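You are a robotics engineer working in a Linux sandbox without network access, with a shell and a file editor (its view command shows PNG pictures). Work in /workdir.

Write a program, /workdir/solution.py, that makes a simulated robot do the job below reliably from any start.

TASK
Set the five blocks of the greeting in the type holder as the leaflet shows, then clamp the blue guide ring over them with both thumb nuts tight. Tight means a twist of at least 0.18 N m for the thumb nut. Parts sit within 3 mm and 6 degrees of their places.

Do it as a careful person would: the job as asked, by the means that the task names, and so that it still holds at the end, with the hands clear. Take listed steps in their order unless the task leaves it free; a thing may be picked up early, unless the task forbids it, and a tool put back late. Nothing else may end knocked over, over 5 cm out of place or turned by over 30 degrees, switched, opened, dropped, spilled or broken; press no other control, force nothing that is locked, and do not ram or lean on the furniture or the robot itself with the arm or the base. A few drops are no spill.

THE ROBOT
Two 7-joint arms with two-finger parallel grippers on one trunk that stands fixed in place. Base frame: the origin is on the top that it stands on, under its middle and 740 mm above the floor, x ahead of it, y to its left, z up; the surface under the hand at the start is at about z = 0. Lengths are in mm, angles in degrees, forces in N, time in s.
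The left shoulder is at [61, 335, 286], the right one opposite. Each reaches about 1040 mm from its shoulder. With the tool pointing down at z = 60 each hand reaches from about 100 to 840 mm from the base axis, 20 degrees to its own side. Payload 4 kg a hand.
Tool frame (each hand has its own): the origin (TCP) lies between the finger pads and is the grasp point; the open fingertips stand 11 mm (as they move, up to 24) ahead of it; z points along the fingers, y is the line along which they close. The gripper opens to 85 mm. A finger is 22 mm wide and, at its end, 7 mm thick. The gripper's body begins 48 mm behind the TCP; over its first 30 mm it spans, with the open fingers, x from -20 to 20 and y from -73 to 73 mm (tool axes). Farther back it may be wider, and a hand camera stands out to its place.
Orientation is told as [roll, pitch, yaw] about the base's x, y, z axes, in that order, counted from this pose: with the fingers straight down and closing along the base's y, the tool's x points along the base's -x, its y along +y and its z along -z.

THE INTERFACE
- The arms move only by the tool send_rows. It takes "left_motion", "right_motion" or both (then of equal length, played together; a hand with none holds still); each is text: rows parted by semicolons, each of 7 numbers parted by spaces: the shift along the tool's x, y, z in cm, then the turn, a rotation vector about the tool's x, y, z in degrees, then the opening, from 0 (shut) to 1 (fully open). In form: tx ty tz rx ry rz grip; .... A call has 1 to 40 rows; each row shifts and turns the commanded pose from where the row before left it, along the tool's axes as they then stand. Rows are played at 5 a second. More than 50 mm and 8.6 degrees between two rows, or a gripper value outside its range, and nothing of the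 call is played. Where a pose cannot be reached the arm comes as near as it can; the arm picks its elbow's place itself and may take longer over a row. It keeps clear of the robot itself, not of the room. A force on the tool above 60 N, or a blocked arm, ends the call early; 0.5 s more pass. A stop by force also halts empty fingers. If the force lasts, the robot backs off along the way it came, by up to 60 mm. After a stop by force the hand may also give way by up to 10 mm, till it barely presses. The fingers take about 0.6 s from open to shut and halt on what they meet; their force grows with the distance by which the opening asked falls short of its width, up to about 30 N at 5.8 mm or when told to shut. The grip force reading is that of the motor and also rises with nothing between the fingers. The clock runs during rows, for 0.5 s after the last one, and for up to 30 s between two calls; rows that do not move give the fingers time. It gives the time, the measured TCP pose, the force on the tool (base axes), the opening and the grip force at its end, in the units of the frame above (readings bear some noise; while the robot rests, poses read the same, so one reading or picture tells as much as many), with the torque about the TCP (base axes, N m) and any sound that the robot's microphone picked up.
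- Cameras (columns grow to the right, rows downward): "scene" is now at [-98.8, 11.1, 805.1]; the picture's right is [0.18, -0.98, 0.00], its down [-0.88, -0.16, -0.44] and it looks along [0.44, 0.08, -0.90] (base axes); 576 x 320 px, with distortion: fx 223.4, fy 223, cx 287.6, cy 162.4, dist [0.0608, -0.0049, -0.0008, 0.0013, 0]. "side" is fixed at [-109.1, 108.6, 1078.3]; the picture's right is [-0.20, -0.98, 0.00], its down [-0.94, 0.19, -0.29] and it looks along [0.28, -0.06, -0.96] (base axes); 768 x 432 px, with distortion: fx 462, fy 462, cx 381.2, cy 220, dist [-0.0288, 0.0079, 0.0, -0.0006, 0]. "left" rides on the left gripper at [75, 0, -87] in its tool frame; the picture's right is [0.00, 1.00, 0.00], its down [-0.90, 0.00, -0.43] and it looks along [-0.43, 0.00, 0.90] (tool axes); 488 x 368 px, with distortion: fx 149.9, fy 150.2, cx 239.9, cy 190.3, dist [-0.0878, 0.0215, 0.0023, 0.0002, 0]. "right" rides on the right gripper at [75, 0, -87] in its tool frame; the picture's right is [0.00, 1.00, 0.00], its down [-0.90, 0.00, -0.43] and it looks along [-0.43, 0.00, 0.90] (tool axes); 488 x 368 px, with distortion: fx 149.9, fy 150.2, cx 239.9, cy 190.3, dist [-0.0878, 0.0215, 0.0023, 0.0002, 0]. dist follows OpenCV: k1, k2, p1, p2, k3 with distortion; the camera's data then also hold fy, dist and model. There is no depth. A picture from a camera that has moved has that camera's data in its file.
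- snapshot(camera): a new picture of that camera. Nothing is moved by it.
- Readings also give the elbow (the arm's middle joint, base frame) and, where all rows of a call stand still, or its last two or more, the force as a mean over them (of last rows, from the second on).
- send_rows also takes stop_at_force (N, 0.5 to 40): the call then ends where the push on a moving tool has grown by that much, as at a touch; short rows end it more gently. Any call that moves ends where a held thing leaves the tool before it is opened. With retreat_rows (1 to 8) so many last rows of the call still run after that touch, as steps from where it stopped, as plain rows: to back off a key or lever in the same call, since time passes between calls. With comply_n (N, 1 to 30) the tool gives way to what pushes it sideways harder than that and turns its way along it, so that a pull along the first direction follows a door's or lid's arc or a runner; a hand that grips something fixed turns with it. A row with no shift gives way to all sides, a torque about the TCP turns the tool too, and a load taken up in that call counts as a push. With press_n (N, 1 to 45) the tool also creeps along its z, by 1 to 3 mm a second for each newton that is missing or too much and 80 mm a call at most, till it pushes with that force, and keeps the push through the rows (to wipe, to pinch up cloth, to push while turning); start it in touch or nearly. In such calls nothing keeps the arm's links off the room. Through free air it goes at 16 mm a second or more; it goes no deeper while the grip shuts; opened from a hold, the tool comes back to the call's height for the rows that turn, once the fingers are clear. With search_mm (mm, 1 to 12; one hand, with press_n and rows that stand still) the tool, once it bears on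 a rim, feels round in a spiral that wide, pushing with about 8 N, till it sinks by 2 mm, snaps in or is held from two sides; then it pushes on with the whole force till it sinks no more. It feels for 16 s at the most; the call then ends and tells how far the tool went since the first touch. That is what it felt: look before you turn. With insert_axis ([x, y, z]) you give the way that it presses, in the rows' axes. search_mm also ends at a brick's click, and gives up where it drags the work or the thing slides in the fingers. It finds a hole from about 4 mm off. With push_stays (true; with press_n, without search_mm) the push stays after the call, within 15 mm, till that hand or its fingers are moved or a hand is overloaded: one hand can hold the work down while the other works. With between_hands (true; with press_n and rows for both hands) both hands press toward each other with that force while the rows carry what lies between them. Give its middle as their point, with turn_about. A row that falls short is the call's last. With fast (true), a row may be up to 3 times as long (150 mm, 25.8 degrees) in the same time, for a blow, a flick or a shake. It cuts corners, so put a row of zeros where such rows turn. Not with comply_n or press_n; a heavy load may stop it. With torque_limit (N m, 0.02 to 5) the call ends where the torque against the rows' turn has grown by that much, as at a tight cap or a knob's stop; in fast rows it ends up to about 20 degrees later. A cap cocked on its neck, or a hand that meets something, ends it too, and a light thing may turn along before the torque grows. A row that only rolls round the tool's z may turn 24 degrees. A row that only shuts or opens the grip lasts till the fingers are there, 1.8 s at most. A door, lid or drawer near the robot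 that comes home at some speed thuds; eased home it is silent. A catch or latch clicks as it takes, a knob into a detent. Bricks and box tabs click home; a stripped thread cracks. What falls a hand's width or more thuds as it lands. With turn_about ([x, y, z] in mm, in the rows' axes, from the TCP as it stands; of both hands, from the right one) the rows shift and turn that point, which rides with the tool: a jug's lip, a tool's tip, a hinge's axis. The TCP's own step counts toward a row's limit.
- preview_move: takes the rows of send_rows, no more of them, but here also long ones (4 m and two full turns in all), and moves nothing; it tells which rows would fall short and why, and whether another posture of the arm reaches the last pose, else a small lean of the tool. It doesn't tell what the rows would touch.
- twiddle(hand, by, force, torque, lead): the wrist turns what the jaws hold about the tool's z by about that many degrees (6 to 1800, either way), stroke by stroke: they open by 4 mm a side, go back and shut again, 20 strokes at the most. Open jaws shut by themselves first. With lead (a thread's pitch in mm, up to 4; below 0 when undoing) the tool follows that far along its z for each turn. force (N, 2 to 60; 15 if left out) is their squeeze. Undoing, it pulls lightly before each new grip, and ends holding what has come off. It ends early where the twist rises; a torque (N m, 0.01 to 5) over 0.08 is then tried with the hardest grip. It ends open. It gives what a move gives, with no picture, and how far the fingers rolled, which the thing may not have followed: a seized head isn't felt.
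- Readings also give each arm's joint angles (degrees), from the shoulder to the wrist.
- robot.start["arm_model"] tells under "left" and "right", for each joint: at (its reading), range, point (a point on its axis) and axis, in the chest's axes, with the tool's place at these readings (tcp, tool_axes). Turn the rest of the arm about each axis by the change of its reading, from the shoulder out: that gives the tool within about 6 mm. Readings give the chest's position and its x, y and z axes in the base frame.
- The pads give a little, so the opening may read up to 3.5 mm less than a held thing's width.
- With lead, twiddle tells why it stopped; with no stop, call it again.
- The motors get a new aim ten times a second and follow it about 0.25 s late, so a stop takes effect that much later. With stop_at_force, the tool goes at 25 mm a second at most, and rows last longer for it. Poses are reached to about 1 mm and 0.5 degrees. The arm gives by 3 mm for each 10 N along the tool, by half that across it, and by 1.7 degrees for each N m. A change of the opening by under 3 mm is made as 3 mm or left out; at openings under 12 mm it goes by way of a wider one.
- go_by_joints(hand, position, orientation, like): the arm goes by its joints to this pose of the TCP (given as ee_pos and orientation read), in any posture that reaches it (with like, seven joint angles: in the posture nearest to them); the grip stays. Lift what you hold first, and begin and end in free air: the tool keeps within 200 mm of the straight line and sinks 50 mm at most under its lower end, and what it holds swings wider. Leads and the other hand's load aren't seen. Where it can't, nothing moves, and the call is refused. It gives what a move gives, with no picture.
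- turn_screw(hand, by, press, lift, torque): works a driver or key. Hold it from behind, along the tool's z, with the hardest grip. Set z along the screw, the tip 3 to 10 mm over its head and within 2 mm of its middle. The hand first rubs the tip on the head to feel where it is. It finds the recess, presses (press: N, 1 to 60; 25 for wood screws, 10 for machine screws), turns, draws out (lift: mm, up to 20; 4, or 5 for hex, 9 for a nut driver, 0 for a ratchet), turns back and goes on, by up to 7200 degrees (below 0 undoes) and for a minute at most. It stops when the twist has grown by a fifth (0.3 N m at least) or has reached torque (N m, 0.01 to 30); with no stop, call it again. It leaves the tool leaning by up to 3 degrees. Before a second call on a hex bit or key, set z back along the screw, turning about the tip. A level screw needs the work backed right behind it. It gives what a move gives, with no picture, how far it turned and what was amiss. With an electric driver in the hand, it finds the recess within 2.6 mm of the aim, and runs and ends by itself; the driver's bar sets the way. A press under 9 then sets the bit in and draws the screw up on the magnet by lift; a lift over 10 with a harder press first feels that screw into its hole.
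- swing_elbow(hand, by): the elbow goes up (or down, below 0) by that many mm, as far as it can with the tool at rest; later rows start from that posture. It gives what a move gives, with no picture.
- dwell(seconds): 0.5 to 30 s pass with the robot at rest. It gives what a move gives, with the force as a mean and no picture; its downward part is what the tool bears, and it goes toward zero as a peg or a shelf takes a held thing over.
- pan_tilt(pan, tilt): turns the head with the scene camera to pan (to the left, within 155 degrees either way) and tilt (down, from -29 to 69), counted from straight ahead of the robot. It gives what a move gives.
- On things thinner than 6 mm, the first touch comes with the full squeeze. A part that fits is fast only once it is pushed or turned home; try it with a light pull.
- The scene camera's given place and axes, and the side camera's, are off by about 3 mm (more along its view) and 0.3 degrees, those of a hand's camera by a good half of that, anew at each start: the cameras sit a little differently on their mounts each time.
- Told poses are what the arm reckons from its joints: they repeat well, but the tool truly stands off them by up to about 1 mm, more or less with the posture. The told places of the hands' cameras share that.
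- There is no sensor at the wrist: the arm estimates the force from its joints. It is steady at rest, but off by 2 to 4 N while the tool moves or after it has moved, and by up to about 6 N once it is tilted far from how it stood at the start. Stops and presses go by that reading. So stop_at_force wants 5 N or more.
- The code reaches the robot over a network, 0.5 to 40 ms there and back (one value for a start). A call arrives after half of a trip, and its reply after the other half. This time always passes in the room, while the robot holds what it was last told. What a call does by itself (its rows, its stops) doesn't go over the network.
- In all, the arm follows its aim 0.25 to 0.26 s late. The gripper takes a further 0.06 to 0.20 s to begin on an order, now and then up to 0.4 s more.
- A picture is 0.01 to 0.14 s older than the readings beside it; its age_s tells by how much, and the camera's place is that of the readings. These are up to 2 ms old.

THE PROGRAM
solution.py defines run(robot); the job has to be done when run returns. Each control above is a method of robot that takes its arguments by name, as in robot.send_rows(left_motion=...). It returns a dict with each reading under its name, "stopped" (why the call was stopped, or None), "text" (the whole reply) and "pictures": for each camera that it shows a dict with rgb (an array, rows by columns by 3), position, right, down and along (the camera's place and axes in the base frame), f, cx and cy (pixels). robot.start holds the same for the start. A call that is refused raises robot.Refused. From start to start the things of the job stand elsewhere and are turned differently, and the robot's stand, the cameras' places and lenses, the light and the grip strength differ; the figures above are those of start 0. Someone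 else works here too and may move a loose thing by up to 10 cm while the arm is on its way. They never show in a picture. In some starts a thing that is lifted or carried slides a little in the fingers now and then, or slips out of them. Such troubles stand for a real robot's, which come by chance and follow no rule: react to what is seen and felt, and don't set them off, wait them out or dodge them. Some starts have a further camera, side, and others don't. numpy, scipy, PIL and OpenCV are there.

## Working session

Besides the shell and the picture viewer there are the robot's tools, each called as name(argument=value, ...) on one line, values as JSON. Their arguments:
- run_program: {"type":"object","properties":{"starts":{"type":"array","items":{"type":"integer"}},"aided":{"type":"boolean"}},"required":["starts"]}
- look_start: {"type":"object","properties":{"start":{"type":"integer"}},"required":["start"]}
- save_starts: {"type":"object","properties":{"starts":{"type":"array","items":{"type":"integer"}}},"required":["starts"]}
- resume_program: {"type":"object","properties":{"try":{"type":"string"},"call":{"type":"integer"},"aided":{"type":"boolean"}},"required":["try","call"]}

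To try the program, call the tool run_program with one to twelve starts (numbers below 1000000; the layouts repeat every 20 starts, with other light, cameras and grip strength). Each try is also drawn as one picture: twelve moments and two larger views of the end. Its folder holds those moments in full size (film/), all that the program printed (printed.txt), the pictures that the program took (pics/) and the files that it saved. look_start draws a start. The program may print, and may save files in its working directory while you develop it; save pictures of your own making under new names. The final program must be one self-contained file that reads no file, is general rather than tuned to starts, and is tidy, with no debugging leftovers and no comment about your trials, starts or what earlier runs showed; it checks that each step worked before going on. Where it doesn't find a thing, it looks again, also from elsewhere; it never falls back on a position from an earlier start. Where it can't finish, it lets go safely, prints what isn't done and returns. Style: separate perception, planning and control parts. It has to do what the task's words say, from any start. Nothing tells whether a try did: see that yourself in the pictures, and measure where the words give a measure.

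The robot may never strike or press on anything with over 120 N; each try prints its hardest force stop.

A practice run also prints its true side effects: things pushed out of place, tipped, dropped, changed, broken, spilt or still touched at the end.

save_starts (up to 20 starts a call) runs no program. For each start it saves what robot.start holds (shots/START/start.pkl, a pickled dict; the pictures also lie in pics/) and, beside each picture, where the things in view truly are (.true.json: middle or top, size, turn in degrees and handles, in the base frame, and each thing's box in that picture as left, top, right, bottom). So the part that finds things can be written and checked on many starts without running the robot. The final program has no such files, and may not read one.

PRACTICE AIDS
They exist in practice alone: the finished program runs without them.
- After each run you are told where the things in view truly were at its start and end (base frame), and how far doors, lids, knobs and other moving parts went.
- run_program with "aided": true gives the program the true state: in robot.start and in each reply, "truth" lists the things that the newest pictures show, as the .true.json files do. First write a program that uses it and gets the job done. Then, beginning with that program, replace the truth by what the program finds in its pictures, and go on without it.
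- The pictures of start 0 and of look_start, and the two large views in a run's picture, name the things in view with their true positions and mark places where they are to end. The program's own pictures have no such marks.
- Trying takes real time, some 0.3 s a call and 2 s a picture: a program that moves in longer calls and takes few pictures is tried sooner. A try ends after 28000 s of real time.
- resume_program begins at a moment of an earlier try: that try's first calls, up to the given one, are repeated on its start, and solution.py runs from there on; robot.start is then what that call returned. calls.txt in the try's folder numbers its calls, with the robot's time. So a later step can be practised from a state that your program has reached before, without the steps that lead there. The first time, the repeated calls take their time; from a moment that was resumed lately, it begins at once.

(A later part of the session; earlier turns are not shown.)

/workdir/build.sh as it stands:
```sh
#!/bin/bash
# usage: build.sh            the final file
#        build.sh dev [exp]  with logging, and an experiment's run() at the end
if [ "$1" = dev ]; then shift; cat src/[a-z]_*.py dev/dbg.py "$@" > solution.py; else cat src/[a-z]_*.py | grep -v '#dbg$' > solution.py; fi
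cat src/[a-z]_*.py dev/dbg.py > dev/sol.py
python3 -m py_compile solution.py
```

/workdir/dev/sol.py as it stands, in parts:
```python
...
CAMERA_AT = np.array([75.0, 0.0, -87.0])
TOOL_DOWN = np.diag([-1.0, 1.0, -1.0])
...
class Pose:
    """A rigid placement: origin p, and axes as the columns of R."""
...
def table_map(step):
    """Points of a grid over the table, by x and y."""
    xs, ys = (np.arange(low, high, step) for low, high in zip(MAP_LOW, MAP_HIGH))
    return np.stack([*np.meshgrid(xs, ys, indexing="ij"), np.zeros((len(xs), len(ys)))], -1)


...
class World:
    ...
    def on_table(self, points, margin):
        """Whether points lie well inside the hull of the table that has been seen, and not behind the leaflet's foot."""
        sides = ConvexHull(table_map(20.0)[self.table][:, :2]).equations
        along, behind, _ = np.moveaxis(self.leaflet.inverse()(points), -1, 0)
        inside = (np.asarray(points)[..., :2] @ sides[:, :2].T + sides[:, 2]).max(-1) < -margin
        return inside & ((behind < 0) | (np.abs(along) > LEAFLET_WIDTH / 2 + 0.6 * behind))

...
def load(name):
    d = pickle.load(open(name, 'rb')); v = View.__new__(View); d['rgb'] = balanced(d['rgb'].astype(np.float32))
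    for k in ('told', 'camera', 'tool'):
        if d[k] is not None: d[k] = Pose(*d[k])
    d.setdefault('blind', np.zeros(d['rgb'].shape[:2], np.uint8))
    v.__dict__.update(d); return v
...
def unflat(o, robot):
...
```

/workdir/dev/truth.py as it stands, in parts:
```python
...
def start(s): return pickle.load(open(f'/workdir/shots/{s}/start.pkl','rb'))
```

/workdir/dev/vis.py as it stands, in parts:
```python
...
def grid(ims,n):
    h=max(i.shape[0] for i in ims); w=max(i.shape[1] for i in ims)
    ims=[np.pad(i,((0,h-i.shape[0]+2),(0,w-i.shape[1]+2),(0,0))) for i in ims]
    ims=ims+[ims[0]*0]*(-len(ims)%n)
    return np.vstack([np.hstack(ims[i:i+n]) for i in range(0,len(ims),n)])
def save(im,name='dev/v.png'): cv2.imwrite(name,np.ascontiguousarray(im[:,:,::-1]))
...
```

View /workdir/dev/v.png

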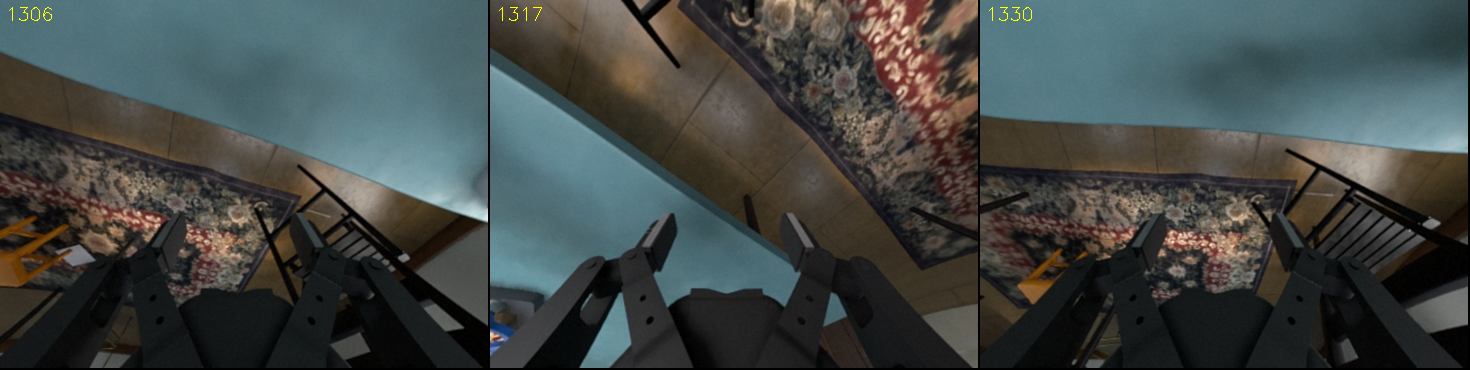

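```bash
cd /workdir && grep -n "\[13[0-5][0-9]\]" runs/022_start21/printed.txt | cut -c1-220 | head -70; cat dev/pv.py dev/sum.sh
```

```text
6631:   [1300] elbow [114. 111. 641.] [162.  121.8 637.1] [ -65.1   33.6   15.2  114.9  -15.7   33.  -102. ]
6632:   [1301] view [155. -54.  66.]
6633:   [1301] hint unknown [205. 611.  12.] 2 1.36 False
6634:   [1306] view [175. 628.  64.]
6635:   [1309] view [213. 604.  65.]
6636:   [1312] elbow [148. 502. 660.] [206.1 474.  653. ] [ 43.   28.8 -26.7 128.6  28.   27.7 -29.1]
6637:   [1313] view [210. 621.  64.]
6638:   [1316] elbow [141. 500. 662.] [186.9 477.8 658.8] [ 47.5  27.3 -22.5 130.9  24.1  25.4  85.3]
6639:   [1317] view [195. 612.  64.]
6640:   [1317] stray heart 25265 flat 1.111 [162.38 638.48   6.5 ] yaw -92.78 tilt 90.00 free 1.120 [163.62 635.86   9.11] yaw 80.20 tilt 95.04
6641:   [1317] stray purity 0.99
6642:   [1317] ink [162.38 638.48   7.  ] yaw -92.78 tilt 90.00 0.0
6643:   [1317] ink [162.38 638.48   7.  ] yaw 87.22 tilt 90.00 -0.025
6644:   [1317] ink [162.38 638.48   7.  ] yaw -2.78 tilt 90.00 -0.009
6645:   [1317] ink [162.38 638.48   7.  ] yaw 177.22 tilt 90.00 -0.001
6646:   [1317] stray day 25265 flat 1.131 [160.4  635.92   6.52] yaw -100.87 tilt 90.00 free 1.138 [161.08 635.32   8.52] yaw 78.59 tilt 94.34
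6647:   [1317] stray purity 0.99
6648:   [1317] ink [160.4  635.92   7.  ] yaw -100.87 tilt 90.00 0.0
6649:   [1317] ink [160.4  635.92   7.  ] yaw 79.13 tilt 90.00 -0.026
6650:   [1317] found day [160.4  635.92   7.  ] yaw -100.87 tilt 90.00 False True
6651:   [1317] stray heart 23138 flat 1.013 [180.05 595.74   6.51] yaw 104.34 tilt 90.00 free 1.012 [179.19 595.37   6.89] yaw -73.25 tilt 90.17
6652:   [1317] stray purity 0.91
6653:   [1317] ink [180.05 595.74   7.  ] yaw 104.34 tilt 90.00 -0.013
6654:   [1317] ink [180.05 595.74   7.  ] yaw -75.66 tilt 90.00 -0.003
6655:   [1317] ink [180.05 595.74   7.  ] yaw -165.66 tilt 90.00 -0.003
6656:   [1317] ink [180.05 595.74   7.  ] yaw 14.34 tilt 90.00 -0.006
6657:   [1317] found heart [180.05 595.74   7.  ] yaw -75.66 tilt 90.00 False True
6658:   [1317] hint day [160. 636.   7.] 0 0.0 True
6659:   [1320] view [193. 625.  64.]
6660:   [1323] view [151. 636.  64.]
6661:   [1326] view [164. 647.  65.]
6662:   [1329] elbow [124. 507. 662.] [ 70.  527.9 657.1] [ 85.5  28.4  19.8 129.1 -22.2  25.1 -88.6]
6663:   [1330] view [170. 629.  64.]
6664:   [1330] stray heart 46493 flat 1.131 [135.3  681.97   8.49] yaw -2.84 tilt 90.00 free 1.158 [142.03 663.68  13.43] yaw 142.54 tilt 100.57
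6665:   [1330] stray purity 1.00
6666:   [1330] ink [142.03 663.68  13.43] yaw 142.54 tilt 100.57 -0.0
6667:   [1330] ink [142.03 663.68  13.43] yaw -37.46 tilt 79.43 -0.012
6668:   [1330] ink [142.03 663.68  13.43] yaw -123.11 tilt 67.90 -0.014
6669:   [1330] ink [142.03 663.68  13.43] yaw 56.89 tilt 112.10 -0.002
6670:   [1330] stray day 46493 flat 1.168 [135.55 676.72   8.49] yaw 89.65 tilt 90.00 free 1.189 [138.99 666.87  14.58] yaw -37.12 tilt 79.10
6671:   [1330] stray purity 1.00
6672:   [1330] ink [135.55 676.72   7.  ] yaw 89.65 tilt 90.00 -0.005
6673:   [1330] ink [135.55 676.72   7.  ] yaw -90.35 tilt 90.00 -0.003
6674:   [1330] found day [135.55 676.72   7.  ] yaw -90.35 tilt 90.00 False True
6675:   [1330] stray heart 44649 flat 1.128 [139.6  622.21   8.5 ] yaw 17.74 tilt 90.00 free 1.156 [142.62 623.96  13.64] yaw -40.14 tilt 67.49
6676:   [1330] stray purity 1.00
6677:   [1330] ink [142.62 623.96  13.64] yaw -40.14 tilt 67.49 -0.014
6678:   [1330] ink [142.62 623.96  13.64] yaw 139.86 tilt 112.51 0.0
6679:   [1330] ink [142.62 623.96  13.64] yaw 55.11 tilt 102.47 -0.004
6680:   [1330] ink [142.62 623.96  13.64] yaw -124.89 tilt 77.53 -0.02
6681:   [1330] found heart [142.62 623.96  13.64] yaw 139.86 tilt 112.51 False True
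6682:   [1330] hint day [136. 677.   7.] 0 0.0 True
6683:   [1333] view [103. 685.  64.]
6684:   [1336] view [145. 671.  65.]
6685:   [1339] view [138. 688.  65.]
6686:   [1342] elbow [ 98. 531. 654.] [148.1 522.1 649.9] [ 63.7  29.9 -21.2 124.2  22.2  29.   88.1]
6687:   [1343] view [126. 675.  65.]
6688:   [1343] stray heart 39426 flat 1.103 [209.54 677.98   6.53] yaw -125.38 tilt 90.00 free 1.108 [168.41 635.     8.59] yaw -152.20 tilt 90.09
6689:   [1343] stray purity 1.00
6690:   [1343] ink [209.54 677.98   7.  ] yaw -125.38 tilt 90.00 -0.027
6691:   [1343] ink [209.54 677.98   7.  ] yaw 54.62 tilt 90.00 0.0
6692:   [1343] ink [209.54 677.98   7.  ] yaw -35.38 tilt 90.00 -0.013
6693:   [1343] ink [209.54 677.98   7.  ] yaw 144.62 tilt 90.00 0.0
6694:   [1343] stray day 39426 flat 1.134 [209.54 677.89   6.5 ] yaw 55.09 tilt 90.00 free 1.131 [210.17 678.89   6.63] yaw -125.83 tilt 89.74
6695:   [1343] stray purity 1.00
6696:   [1343] ink [209.54 677.89   7.  ] yaw 55.09 tilt 90.00 0.0
6697:   [1343] ink [209.54 677.89   7.  ] yaw -124.91 tilt 90.00 -0.027
6698:   [1343] found day [209.54 677.89   7.  ] yaw 55.09 tilt 90.00 False True
6699:   [1343] stray heart 37705 flat 1.092 [167.06 634.46   6.5 ] yaw 126.44 tilt 90.00 free 1.109 [168.92 635.54   8.51] yaw 118.95 tilt 77.99
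6700:   [1343] stray purity 1.00
from sol import *
from vis import *
import sys
run_=sys.argv[1]; ims=[]
import glob
d=glob.glob('runs/%s*'%run_)[0]
for n in sys.argv[2:]:
    v=load(f'{d}/v{int(n):03d}.pkl'); im=np.clip(v.rgb*1.15,0,255).astype(np.uint8).copy(); cv2.putText(im,n,(5,20),0,0.6,(255,255,0),1); ims.append(im)
save(grid(ims,3))
#!/bin/bash
for d in runs/$1*; do echo "=== $d"; grep -E "Trying|STOP|SOUND|move |peck|wiggle|pressed|no way|mount|wedge|preview|one:|found|hint|sits|Error|Traceback|While" $d/printed.txt | grep -v "torque asked" | cut -c1-${2:-130} ; done
```

```bash
cd /workdir && ./build.sh dev && cat > dev/t30.py <<'E'
from sol import *
from vis import *
import glob,sys
ims=[]
for d in ['022_start21','022_start24','022_start25','022_start19']:
    if not glob.glob('runs/'+d): continue
    cps=sorted(glob.glob(f'runs/{d}/cp*.pkl'), key=lambda s:int(s.split('cp')[-1][:-4]))
    for cp in (cps[1],cps[len(cps)//2], cps[-1]):
        class R: Refused=Exception
        job=unflat(pickle.load(open(cp,'rb')),R)
        w=job.cell.world
        im=np.dstack([w.table*255, w.on_table(table_map(20.),0.)*160, w.table*0]).astype(np.uint8)[::-1,::-1]
        im=cv2.resize(im,None,fx=5,fy=5,interpolation=cv2.INTER_NEAREST)
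        cv2.putText(im,d+cp.split('/')[-1],(5,20),0,0.5,(255,255,255),1)
        ims.append(im)
save(grid(ims,3))
E
python3 dev/t30.py; ls runs | tail -30
```

```text
017_start0
017_start7
018_start10
018_start11
018_start16
018_start8
019_start12
019_start13
019_start14
019_start16
020_start14
021_start14
021_start15
021_start17
021_start18
022_start19
022_start21
022_start22
022_start23
022_start24
022_start25
022_start29
022_start6
023_start24
024_start15
024_start24
024_start3
025_start15
025_start24
026_start21
```

View /workdir/dev/v.png

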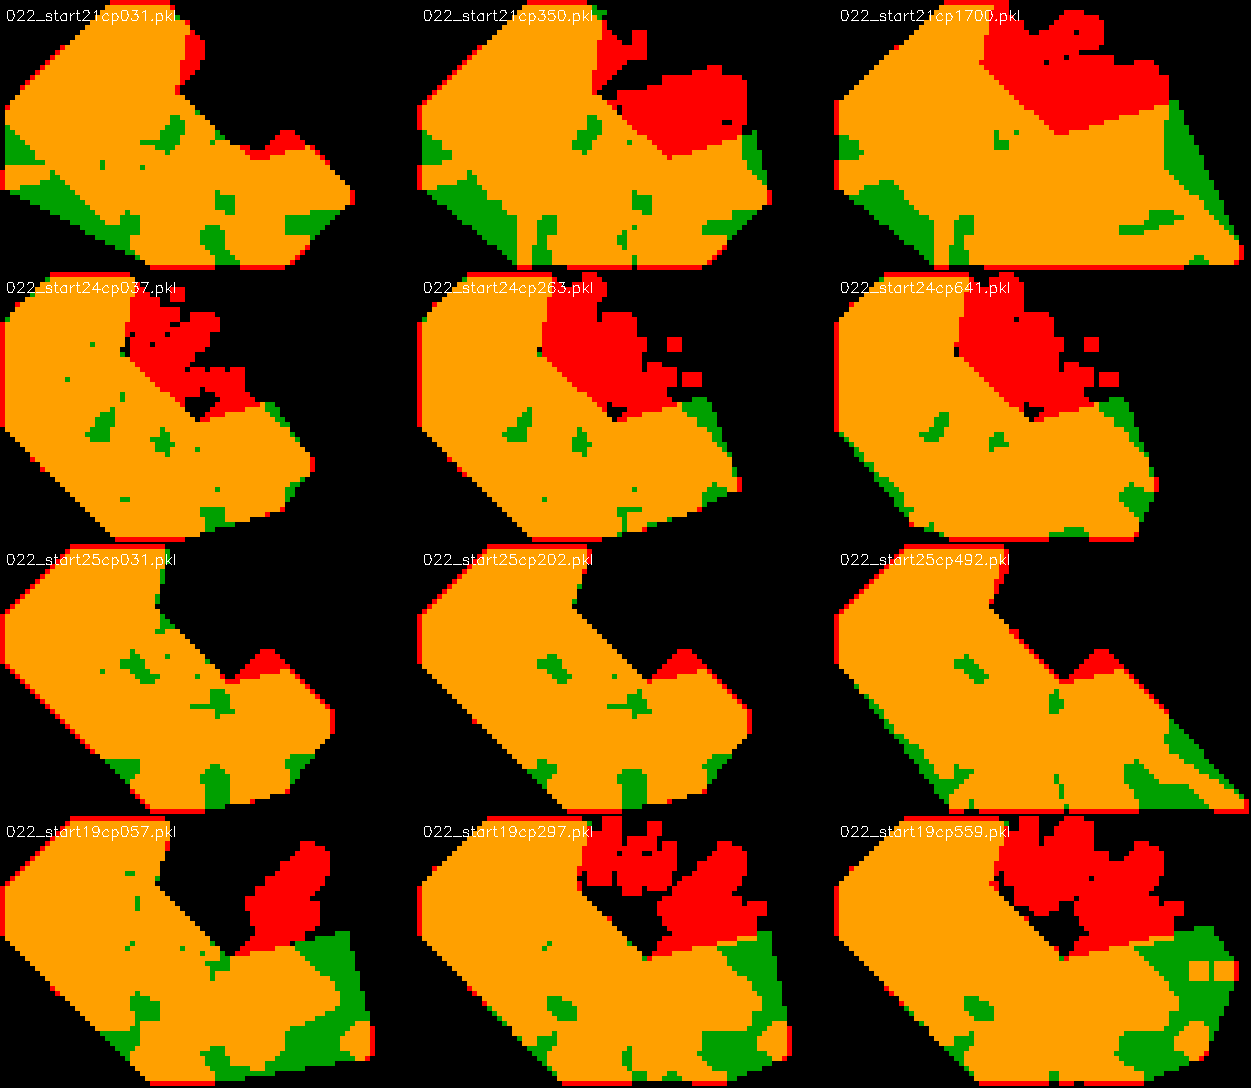

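```bash
cd /workdir && cat src/g_grasp.py; cat > dev/t31.py <<'E'
from sol import *
for s in range(20):
    st=pickle.load(open(f'shots/{s}/start.pkl','rb'))
    out=[]
    for side in ('left','right'):
        R=Rotation.from_euler("xyz", st[side+'_orientation'], degrees=True).as_matrix() @ TOOL_DOWN
        P=Pose(st[side+'_ee_pos'],R)
        out.append((np.array(st['pictures'][side]['position'])-P(CAMERA_AT)).round(1))
    print(s,*out)
E
python3 dev/t31.py
```

```text
# ======================================================================================
# Planning: grasps
# ======================================================================================

LEANS = (0.0, 12.0, -12.0, 24.0, -24.0, 36.0, -36.0)
STEEPEST_LEAN, CAMERA_LEAN = 62.0, 50.0     # the second is toward the side of the camera, which would meet the table
TOP_GRIP = 4.7              # the fingers are thin over this length, and thicker behind it
FINGER_HALF = 11.0


@dataclass
class Grasp:
    tool: Pose              # in the frame of the thing
    width: float
    opening: float          # on the way to the thing
    release: float          # on the way from it
    effort: float
    up: tuple = (0.0, 0.0, 1.0)     # the thing's axis that points up when it is set down

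    @property
    def turns_left(self):
        """Quarter turns that the thing is from upright when it has been set down."""
        return round(1 - self.up[2])


def grasps_at(tips, yaw, width, lean=0.0, effort=0.0, gaps=(7.0, 3.5)):
    """Grasps that lean about the closing line, with the lower corners of the fingertips at the height of a point."""
    lift = FINGER_HALF * abs(np.sin(np.radians(lean)))
    tool = Pose.tool(tips + UP * lift, yaw) @ Pose(R=turn((0, lean, 0))) @ Pose(-UP * finger_reach(width))
    return [Grasp(tool, width, width + 2 * gap, width + 5.0, effort + abs(lean) / 30 + (gaps[0] - gap) / 8) for gap in gaps]


def ring_grasps(angles, leans):
    """By the wall, so that the ring stays round; and as deep as what it lies on allows."""
    return [grasp for angle, flip, lean, depth in itertools.product(angles, (90, -90), leans, (6.5, 4.9))
            for grasp in grasps_at(39.1 * heading(angle) - UP * depth, angle + flip, 11.2, lean, abs(wrap(angle - 90, 180)) / 60 + 0.6 * (6.5 - depth), (5.5,))]


def seating_grasps(kind, world):
    """The grasps in which a thing can be put into its seat. Beside a row of blocks only the fingers' thin ends have room."""
    if kind == "ring":
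        return ring_grasps((90, 270), LEANS[:5])
    if kind == "nut":
        return [grasp for yaw in range(0, 360, 15) for grasp in grasps_at(UP * (4 - NUT_HEIGHT / 2), yaw, 2 * NUT_RADIUS)]
    if kind == "lovely":
        return [grasp for yaw in (90, 270) for grasp in grasps_at(UP * (BLOCK_HEIGHT / 2 - TOP_GRIP), yaw, BLOCK_LENGTH[kind])]
    narrow = any(world.one(name, placed=True) for name, (_, y) in SLOTS.items() if y != SLOTS[kind][1])
    depths = (TOP_GRIP,) if narrow else (11.0, TOP_GRIP)
    return [grasp for yaw in (0, 180) for depth in depths
            for grasp in grasps_at(UP * (BLOCK_HEIGHT / 2 - depth), yaw, BLOCK_WIDTH, effort=(depths[0] - depth) / 10)]


def carrying_grasps(kind):
    """The grasps in which an upright thing can be set down elsewhere on the table."""
    if kind == "ring":
        return ring_grasps((90, 270, 65, 115, 245, 295, 40, 140, 220, 320), LEANS)
    if kind == "holder":
        return [grasp for y in (33.7, -33.7) for yaw in (0, 180) for lean in LEANS[:5]
                for grasp in grasps_at(np.array([0, y, POCKET_FLOOR + 1.5]), yaw, 24.4, lean, gaps=(7.5,))]
    tips = UP * (3.0 - half_size(kind)[2])
    if kind == "nut":
        return [grasp for yaw in range(0, 360, 30) for lean in LEANS for grasp in grasps_at(tips, yaw, 2 * NUT_RADIUS, lean)]
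    return [grasp for yaw, width in ((0, BLOCK_WIDTH), (90, BLOCK_LENGTH[kind])) for flip in (0, 180) for lean in LEANS
            for up in (4, 15) for grasp in grasps_at(tips + UP * up, yaw + flip, width, lean, yaw / 300 + up / 20)]


def grip_planes(kind, pose):
    """For each line along which a stray block or nut can be gripped: axes with y along it, the width, and points
    between the places that the pads may touch, each for about 10 mm^2."""
    if kind == "nut":
        level = bearing(np.cross(pose.R[2], UP))
        head = np.outer(spaced(NUT_HEAD / 2, 1.0) + (NUT_HEIGHT - NUT_HEAD) / 2, UP)
        if abs(pose.R[2, 2]) > 0.95:
            return [(turn(UP * angle), 2 * NUT_RADIUS, head) for angle in range(0, 360, 30)]
        foot = np.array([5.0 * heading(angle) for angle in range(0, 360, 45)])
        return [plane for axes in (turn(UP * (level + 90)), turn(UP * (level - 90)))
                for plane in ((axes, 2 * NUT_RADIUS, head), (axes @ turn((90, 0, 0)), NUT_HEIGHT, foot))]
    planes = []
    for axis, sign in FACES:
        closing, across = sign * np.eye(3)[axis], np.eye(3)[axis - 1]
        face = itertools.product(*([0.0] if i == axis else spaced(half, 3.1) for i, half in enumerate(half_size(kind))))
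        planes.append((np.c_[np.cross(closing, across), closing, across], 2 * half_size(kind)[axis], np.array(list(face))))
    return planes


def stray_grasps(kind, pose):
    """Grasps from all sides. One that leans to one side and sets the thing down leaning to the other gives it a quarter turn."""
    if kind == "ring":
        return carrying_grasps(kind)
    grasps, random = [], np.random.default_rng(0)
    for (axes, width, contact), angle in itertools.product(grip_planes(kind, pose), range(0, 360, 15)):
        R = axes @ turn((0, angle, 0))
        for up in (*axes.T[::2], *-axes.T[::2]):
            lean_now, lean_then = np.degrees(np.arccos(np.clip([-pose.R[2] @ R[:, 2], -up @ R[:, 2]], -1, 1)))
            half_height = (corners(kind) @ up).max()
            camera_dip = np.degrees(np.arcsin(np.clip(max(-pose.R[2] @ R[:, 0], -up @ R[:, 0]), -1, 1)))
            if max(lean_now, lean_then) > STEEPEST_LEAN or camera_dip > CAMERA_LEAN or half_height > 20:
                continue
            tips = random.uniform((-1, 0, -1), (1, 0, 1), (400, 3)) * (np.abs(contact @ R).max(0) + [8, 0, 8]) @ R.T
            x, _, z = np.moveaxis((contact - tips[:, None]) @ R, -1, 0)
            area = 10 * np.clip(np.minimum(FINGER_HALF - np.abs(x), -z) / 3, 0, 1).sum(1)
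            ends = tips[:, None] + np.outer((FINGER_HALF, -FINGER_HALF), R[:, 0])
            good = (area > 30) & (z.min(1) > -40) & (pose(ends)[..., 2].min(1) > 1.5) & ((ends @ up).min(1) > -half_height - 0.5)
            effort = 4 * (1 - up[2]) + (lean_now + lean_then) / 90 + half_height / 15
            grasps += [Grasp(Pose(tips[i], R) @ Pose(-UP * finger_reach(width)), width, width + 2 * gap, width + 8.0,
                             effort + 60 / area[i] + (6 - gap) / 5, tuple(up)) for i in np.flatnonzero(good)[:16] for gap in (6.0, 3.0)]
    return grasps


def takes(side, pose, grasps, obstacles, shunned=()):
    """(cost, grasp) of the grasps in which a hand can take a thing that lies so, the easiest first.
    Tool poses that have been tried in vain are shunned."""
    for cost, grasp in sorted(((strain(side, pose @ grasp.tool) + grasp.effort, grasp) for grasp in grasps), key=lambda o: o[0]):
        tool = pose @ grasp.tool
        if cost < np.inf and all(np.linalg.norm(tool.step_to(tried) / [5, 5, 5, 3, 3, 3]) > 4 for tried in shunned) \
                and can_lower(side, tool, grasp.opening, obstacles) and clearances(side, [tool], grasp.width, obstacles).min() > 0:
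            yield cost, grasp


# ======================================================================================
# Planning: the moves that bring a thing to its seat
# ======================================================================================

WEDGE = 12.0                # the tilt with which the last block is worked in between the others


@dataclass
class Move:
    side: str
    thing: Thing
    grasp: Grasp
    target: Pose            # of the thing: its seat, or a free spot on the way there
    final: bool = False


def other(side):
    return "left" if side == "right" else "right"


def seats(kind, world):
    """Poses in the holder's frame in which a thing is where it belongs."""
    if kind != "nut":
        return [SEATS[kind]] + ([SEATS[kind] @ HALF_TURN] if kind == "ring" else [])
    taken = [world.holder.pose.inverse()(nut.pose.p)[0] for nut in world.all("nut", placed=True)]
    studs = [x for x in (STUD_X, -STUD_X) if all(x * other < 0 for other in taken)]
    return [SEATS["ring"] @ Pose.level((x, 0, NUT_HEIGHT / 2), yaw) for x in studs for yaw in range(0, 360, 45)]


def wedged(seat, sign, share=1.0):
    """The last block's pose, tilted so that its foot leads with the edge on the side of that sign."""
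    edge = Pose((0, sign * BLOCK_WIDTH / 2, -BLOCK_HEIGHT / 2))
    return seat @ edge @ Pose(R=turn((-sign * share * WEDGE, 0, 0))) @ edge.inverse()


def wedge_sides(side, seat, grasp, obstacles):
    """The sides to which the hand can tilt the last block, the easier first."""
    tools = {sign: wedged(seat.shifted(UP * BLOCK_HEIGHT), sign) @ grasp.tool for sign in (1, -1)}
    return sorted((sign for sign, tool in tools.items() if strain(side, tool) < np.inf and can_lower(side, tool, grasp.width, obstacles, 20.0)),
                  key=lambda sign: strain(side, tools[sign]))


def seat_strain(side, kind, tool):
    """A nut is begun with the wrist in the middle of its range."""
    return strain(side, tool) + (np.inf if kind == "nut" and abs(polar(side, tool)[3]) > 50 else 0.0)


def can_seat(side, kind, seat, grasp, obstacles):
    tool = seat @ grasp.tool
    if seat_strain(side, kind, tool) == np.inf or not can_lower(side, tool, grasp.release, obstacles):
        return False
    if kind == "nut":
        sweep = [tool @ Pose.level((0, 0, 0), angle) for angle in range(0, 360, 30)]
        return clearances(side, sweep, 40.0, [solid for solid in obstacles if solid not in ROBOT_SOLIDS]).min() > 0
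    return kind != "lovely" or bool(wedge_sides(side, seat, grasp, obstacles))


def round_holder(world, but=()):
    """The obstacles to a hand that works in the holder."""
    return solids(world, [t for t in world.things if t.placed or t.kind == "holder" or t in but])


def direct_move(side, thing, pose, world, holder=None):
    """The move that brings a thing from this pose straight into its seat, or None."""
    obstacles, round_it = solids(world, [thing]), round_holder(world, [thing])
    targets = [(holder or world.holder.pose) @ seat for seat in seats(thing.kind, world)]
    options = []
    for cost, grasp in itertools.islice(takes(side, pose, seating_grasps(thing.kind, world), obstacles, world.shunned), 8):
        options += [(cost + seat_strain(side, thing.kind, target @ grasp.tool), grasp, target) for target in targets]
    for cost, grasp, target in sorted(options, key=lambda o: o[0]):
        if cost < np.inf and can_seat(side, thing.kind, target, grasp, round_it):
            return Move(side, thing, grasp, target, True)
    return None


def is_free(world, kind, pose, obstacles, room):
    points = pose(outline_points(kind))
    return world.on_table(points, 40.0).all() and all(solid.distance(points).min() > room for solid in obstacles if solid is not TABLE)


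def free_spots(kind, near, side, world, obstacles):
    """Places on the table that suit an arm and have room all round, the nearest to a point first."""
    size = TAB_END if kind == "ring" else half_size(kind).max()
    spots = table_map(20.0)[ndimage.binary_erosion(world.table)]
    radius = np.linalg.norm(spots[:, :2] - ARM_AXIS[side], axis=1)
    room = np.min([solid.distance(spots + 10 * UP) for solid in obstacles if solid is not TABLE], 0) - size
    cost = np.linalg.norm(spots - near, axis=1) + 3 * np.maximum(np.abs(radius - HANDY_RADIUS) - 160, 0) + 3 * np.maximum(40 - room, 0)
    good = (radius > 260) & (radius < 700) & (room > 15) & world.on_table(spots, 50.0 + size)
    return spots[good][np.argsort(cost[good])]


def lying_poses(kind, up, spot):
    """Poses of a thing that lies on a spot of the table with this axis up, turned every way."""
    lie = Pose(-UP * (np.vstack(hulls(kind)) @ up).min(), Rotation.align_vectors([UP], [up])[0].as_matrix())
    return [Pose.level(spot, yaw) @ lie for yaw in range(0, 360, 30)]


def can_set_down(side, target, grasp, obstacles):
    """The fingertips may meet the table just before the thing does."""
    tool = target.shifted(2 * UP) @ grasp.tool
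    return strain(side, tool) < np.inf and can_lower(side, tool, grasp.release, obstacles)


def drop_off(side, kind, grasp, near, world, but=()):
    """Poses on the table in which a held thing can be set down. One that has to be turned further goes far enough out for that."""
    obstacles = solids(world, but)
    spots = free_spots(kind, near, side, world, obstacles)
    for spot in sorted(spots, key=lambda spot: grasp.turns_left > 0 and apart(spot, ARM_AXIS[side]) < TURNING_RADIUS)[:90:3]:
        targets = sorted(lying_poses(kind, grasp.up, spot), key=lambda target: strain(side, target @ grasp.tool))
        yield from itertools.islice((target for target in targets if can_set_down(side, target, grasp, obstacles)), 4)


def relay_move(side, main, thing, world):
    """A move to a free spot from which the main arm can bring the thing straight into its seat, or None."""
    obstacles = solids(world, [thing])
    options = list(itertools.islice(takes(side, thing.pose, carrying_grasps(thing.kind), obstacles, world.shunned), 4))
    spots = [spot for spot in free_spots(thing.kind, (thing.pose.p + world.holder.pose.p) / 2, main, world, obstacles)
             if 200 < apart(spot, ARM_AXIS[side]) < 760]
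    for spot in spots[:60:2] if options else ():
        pairs = [(cost + strain(side, target @ grasp.tool) + abs(wrap(target.yaw - thing.pose.yaw)) / 400, grasp, target)
                 for cost, grasp in options for target in lying_poses(thing.kind, UP, spot)]
        for _, grasp, target in sorted(pairs, key=lambda o: o[0])[:12]:
            if can_set_down(side, target, grasp, obstacles) and direct_move(main, thing, target, world):
                return Move(side, thing, grasp, target)
    return None


def next_move(main, thing, world):
    return (direct_move(main, thing, thing.pose, world) or relay_move(main, main, thing, world)
            or relay_move(other(main), main, thing, world))


def can_turn(side, kind, pose, turns_left, obstacles):
    """Whether a thing that lies so can be given a quarter turn toward upright on the spot."""
    grasps = sorted((grasp for grasp in stray_grasps(kind, pose) if grasp.turns_left < turns_left), key=lambda grasp: grasp.effort)
    return any(can_set_down(side, target, grasp, obstacles) for _, grasp in takes(side, pose, grasps[:40], obstacles)
               for target in lying_poses(kind, grasp.up, pose.p * [1, 1, 0]))


def stray_move(side, thing, world, margin):
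    """A move that puts a stray on a free spot: upright, or so that the next move can turn it toward that. Or None."""
    kind, obstacles = thing.kind, solids(world, [thing])
    for _, grasp in itertools.islice(takes(side, thing.pose, stray_grasps(kind, thing.pose), solids(world, [thing], margin), world.shunned), 60):
        for target in itertools.islice(drop_off(side, kind, grasp, thing.pose.p, world, [thing]), 16):
            if not grasp.turns_left or can_turn(side, kind, target, grasp.turns_left, obstacles):
                return Move(side, thing, grasp, target)
    return None


def clearing_move(main, thing, world):
    """The move of a stray by the main arm or the other, with room to spare or else with little."""
    moves = (stray_move(side, thing, world, margin) for margin in (2.5, 0.5) for side in (main, other(main)))
    return next(filter(None, moves), None)


def is_workable(side, holder, world):
    """Whether an arm can put all that is still to come into a holder that stands so."""
    obstacles = [TABLE] + room_solids(world.leaflet)
    studs = [holder((x, 0, 55.0)) for x in (STUD_X, -STUD_X)]
    if not Posture(side, [Pose.tool(stud, 0.0) for stud in studs]).is_possible(12.0):
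        return False
    for kind in dict.fromkeys(world.to_do):
        grasps = seating_grasps(kind, world)
        for _, alike in itertools.groupby(seats(kind, world), key=lambda seat: seat.p[0]):
            if not any(can_seat(side, kind, holder @ seat, grasp, obstacles) for seat in alike for grasp in grasps):
                return False
    return True


def holder_slide(side, main, world):
    """The shortest straight slide of the holder to where the main arm can work in it, or None."""
    holder, obstacles = world.holder, round_holder(world)
    options = list(takes(side, holder.pose, carrying_grasps("holder"), obstacles))
    for distance, turned, direction in itertools.product((15, 30, 45, 65, 90, 120, 160), (0, 20, -20), range(0, 360, 20)) if options else ():
        way = [holder.pose.nudged(share * np.r_[distance * heading(direction), 0, 0, turned]) for share in np.linspace(0.2, 1, 5)]
        short = way[-1].shifted(-8 * heading(direction))
        if all(is_free(world, "holder", pose, obstacles, 3.0) for pose in way) and is_workable(main, way[-1], world) and is_workable(main, short, world):
            for _, grasp in options:
                if all(strain(side, pose @ grasp.tool) < np.inf and can_lower(side, pose @ grasp.tool, grasp.opening, obstacles) for pose in way):
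                    return Move(side, holder, grasp, way[-1])
    return None


def burden(side, holder, world):
    """A rough count of the extra moves that the job takes with this arm as the main one."""
    total = 0.0 if is_workable(side, holder, world) else 3.5
    for thing in world.things:
        if thing.kind in PARTS and not thing.placed and not direct_move(side, thing, thing.pose, world, holder):
            reached = any(takes(side, thing.pose, carrying_grasps(thing.kind), solids(world, [thing])))
            total += (1.0 if reached else 3.0) * (3.0 if thing.kind == "ring" else 1.0)
    return total + abs(apart(holder.p, ARM_AXIS[side]) - HANDY_RADIUS) / 200


0 [ 0.  -0.2  0.8] [-0.7 -0.   0.6]
1 [0.5 0.5 1.2] [ 0.3 -0.6  0.5]
2 [0.8 0.2 1.1] [ 0.2 -0.6  0.5]
3 [-1.4  0.   0.8] [0.1 0.6 0.6]
4 [0.7 0.4 1.3] [ 0.3 -0.4  0.4]
5 [-0.5  0.3  0.8] [-0.1  0.2  0.6]
6 [-0.2 -0.5  1.1] [-0.8  0.3  0.5]
7 [-0.4  0.5  1.1] [0.2 0.2 0.6]
8 [-0.5 -0.5  0.9] [-0.5  0.1  0.4]
9 [0.5 0.2 1.4] [ 0.6 -0.4  0.3]
10 [ 0.1 -0.8  1.5] [-0.9  0.3  0.7]
11 [-0.8  0.1  1.2] [0.  0.7 0.4]
12 [-0.4  0.4  1.1] [0.2 0.4 0.5]
13 [ 0.4 -0.5  0.8] [-0.2 -0.2  0.6]
14 [-0.7  0.   1.5] [-0.6  0.8  0.2]
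15 [-0.2 -0.6  1.2] [-1.   0.1  0.5]
16 [-0.4 -0.1  1. ] [0.1 0.4 0.3]
17 [0.6 0.1 1.1] [ 0.1 -0.6  0.5]
18 [ 0.2 -0.5  0.8] [-0.4 -0.4  0.3]
19 [0.  0.4 1. ] [0.5 0.2 0.4]
```

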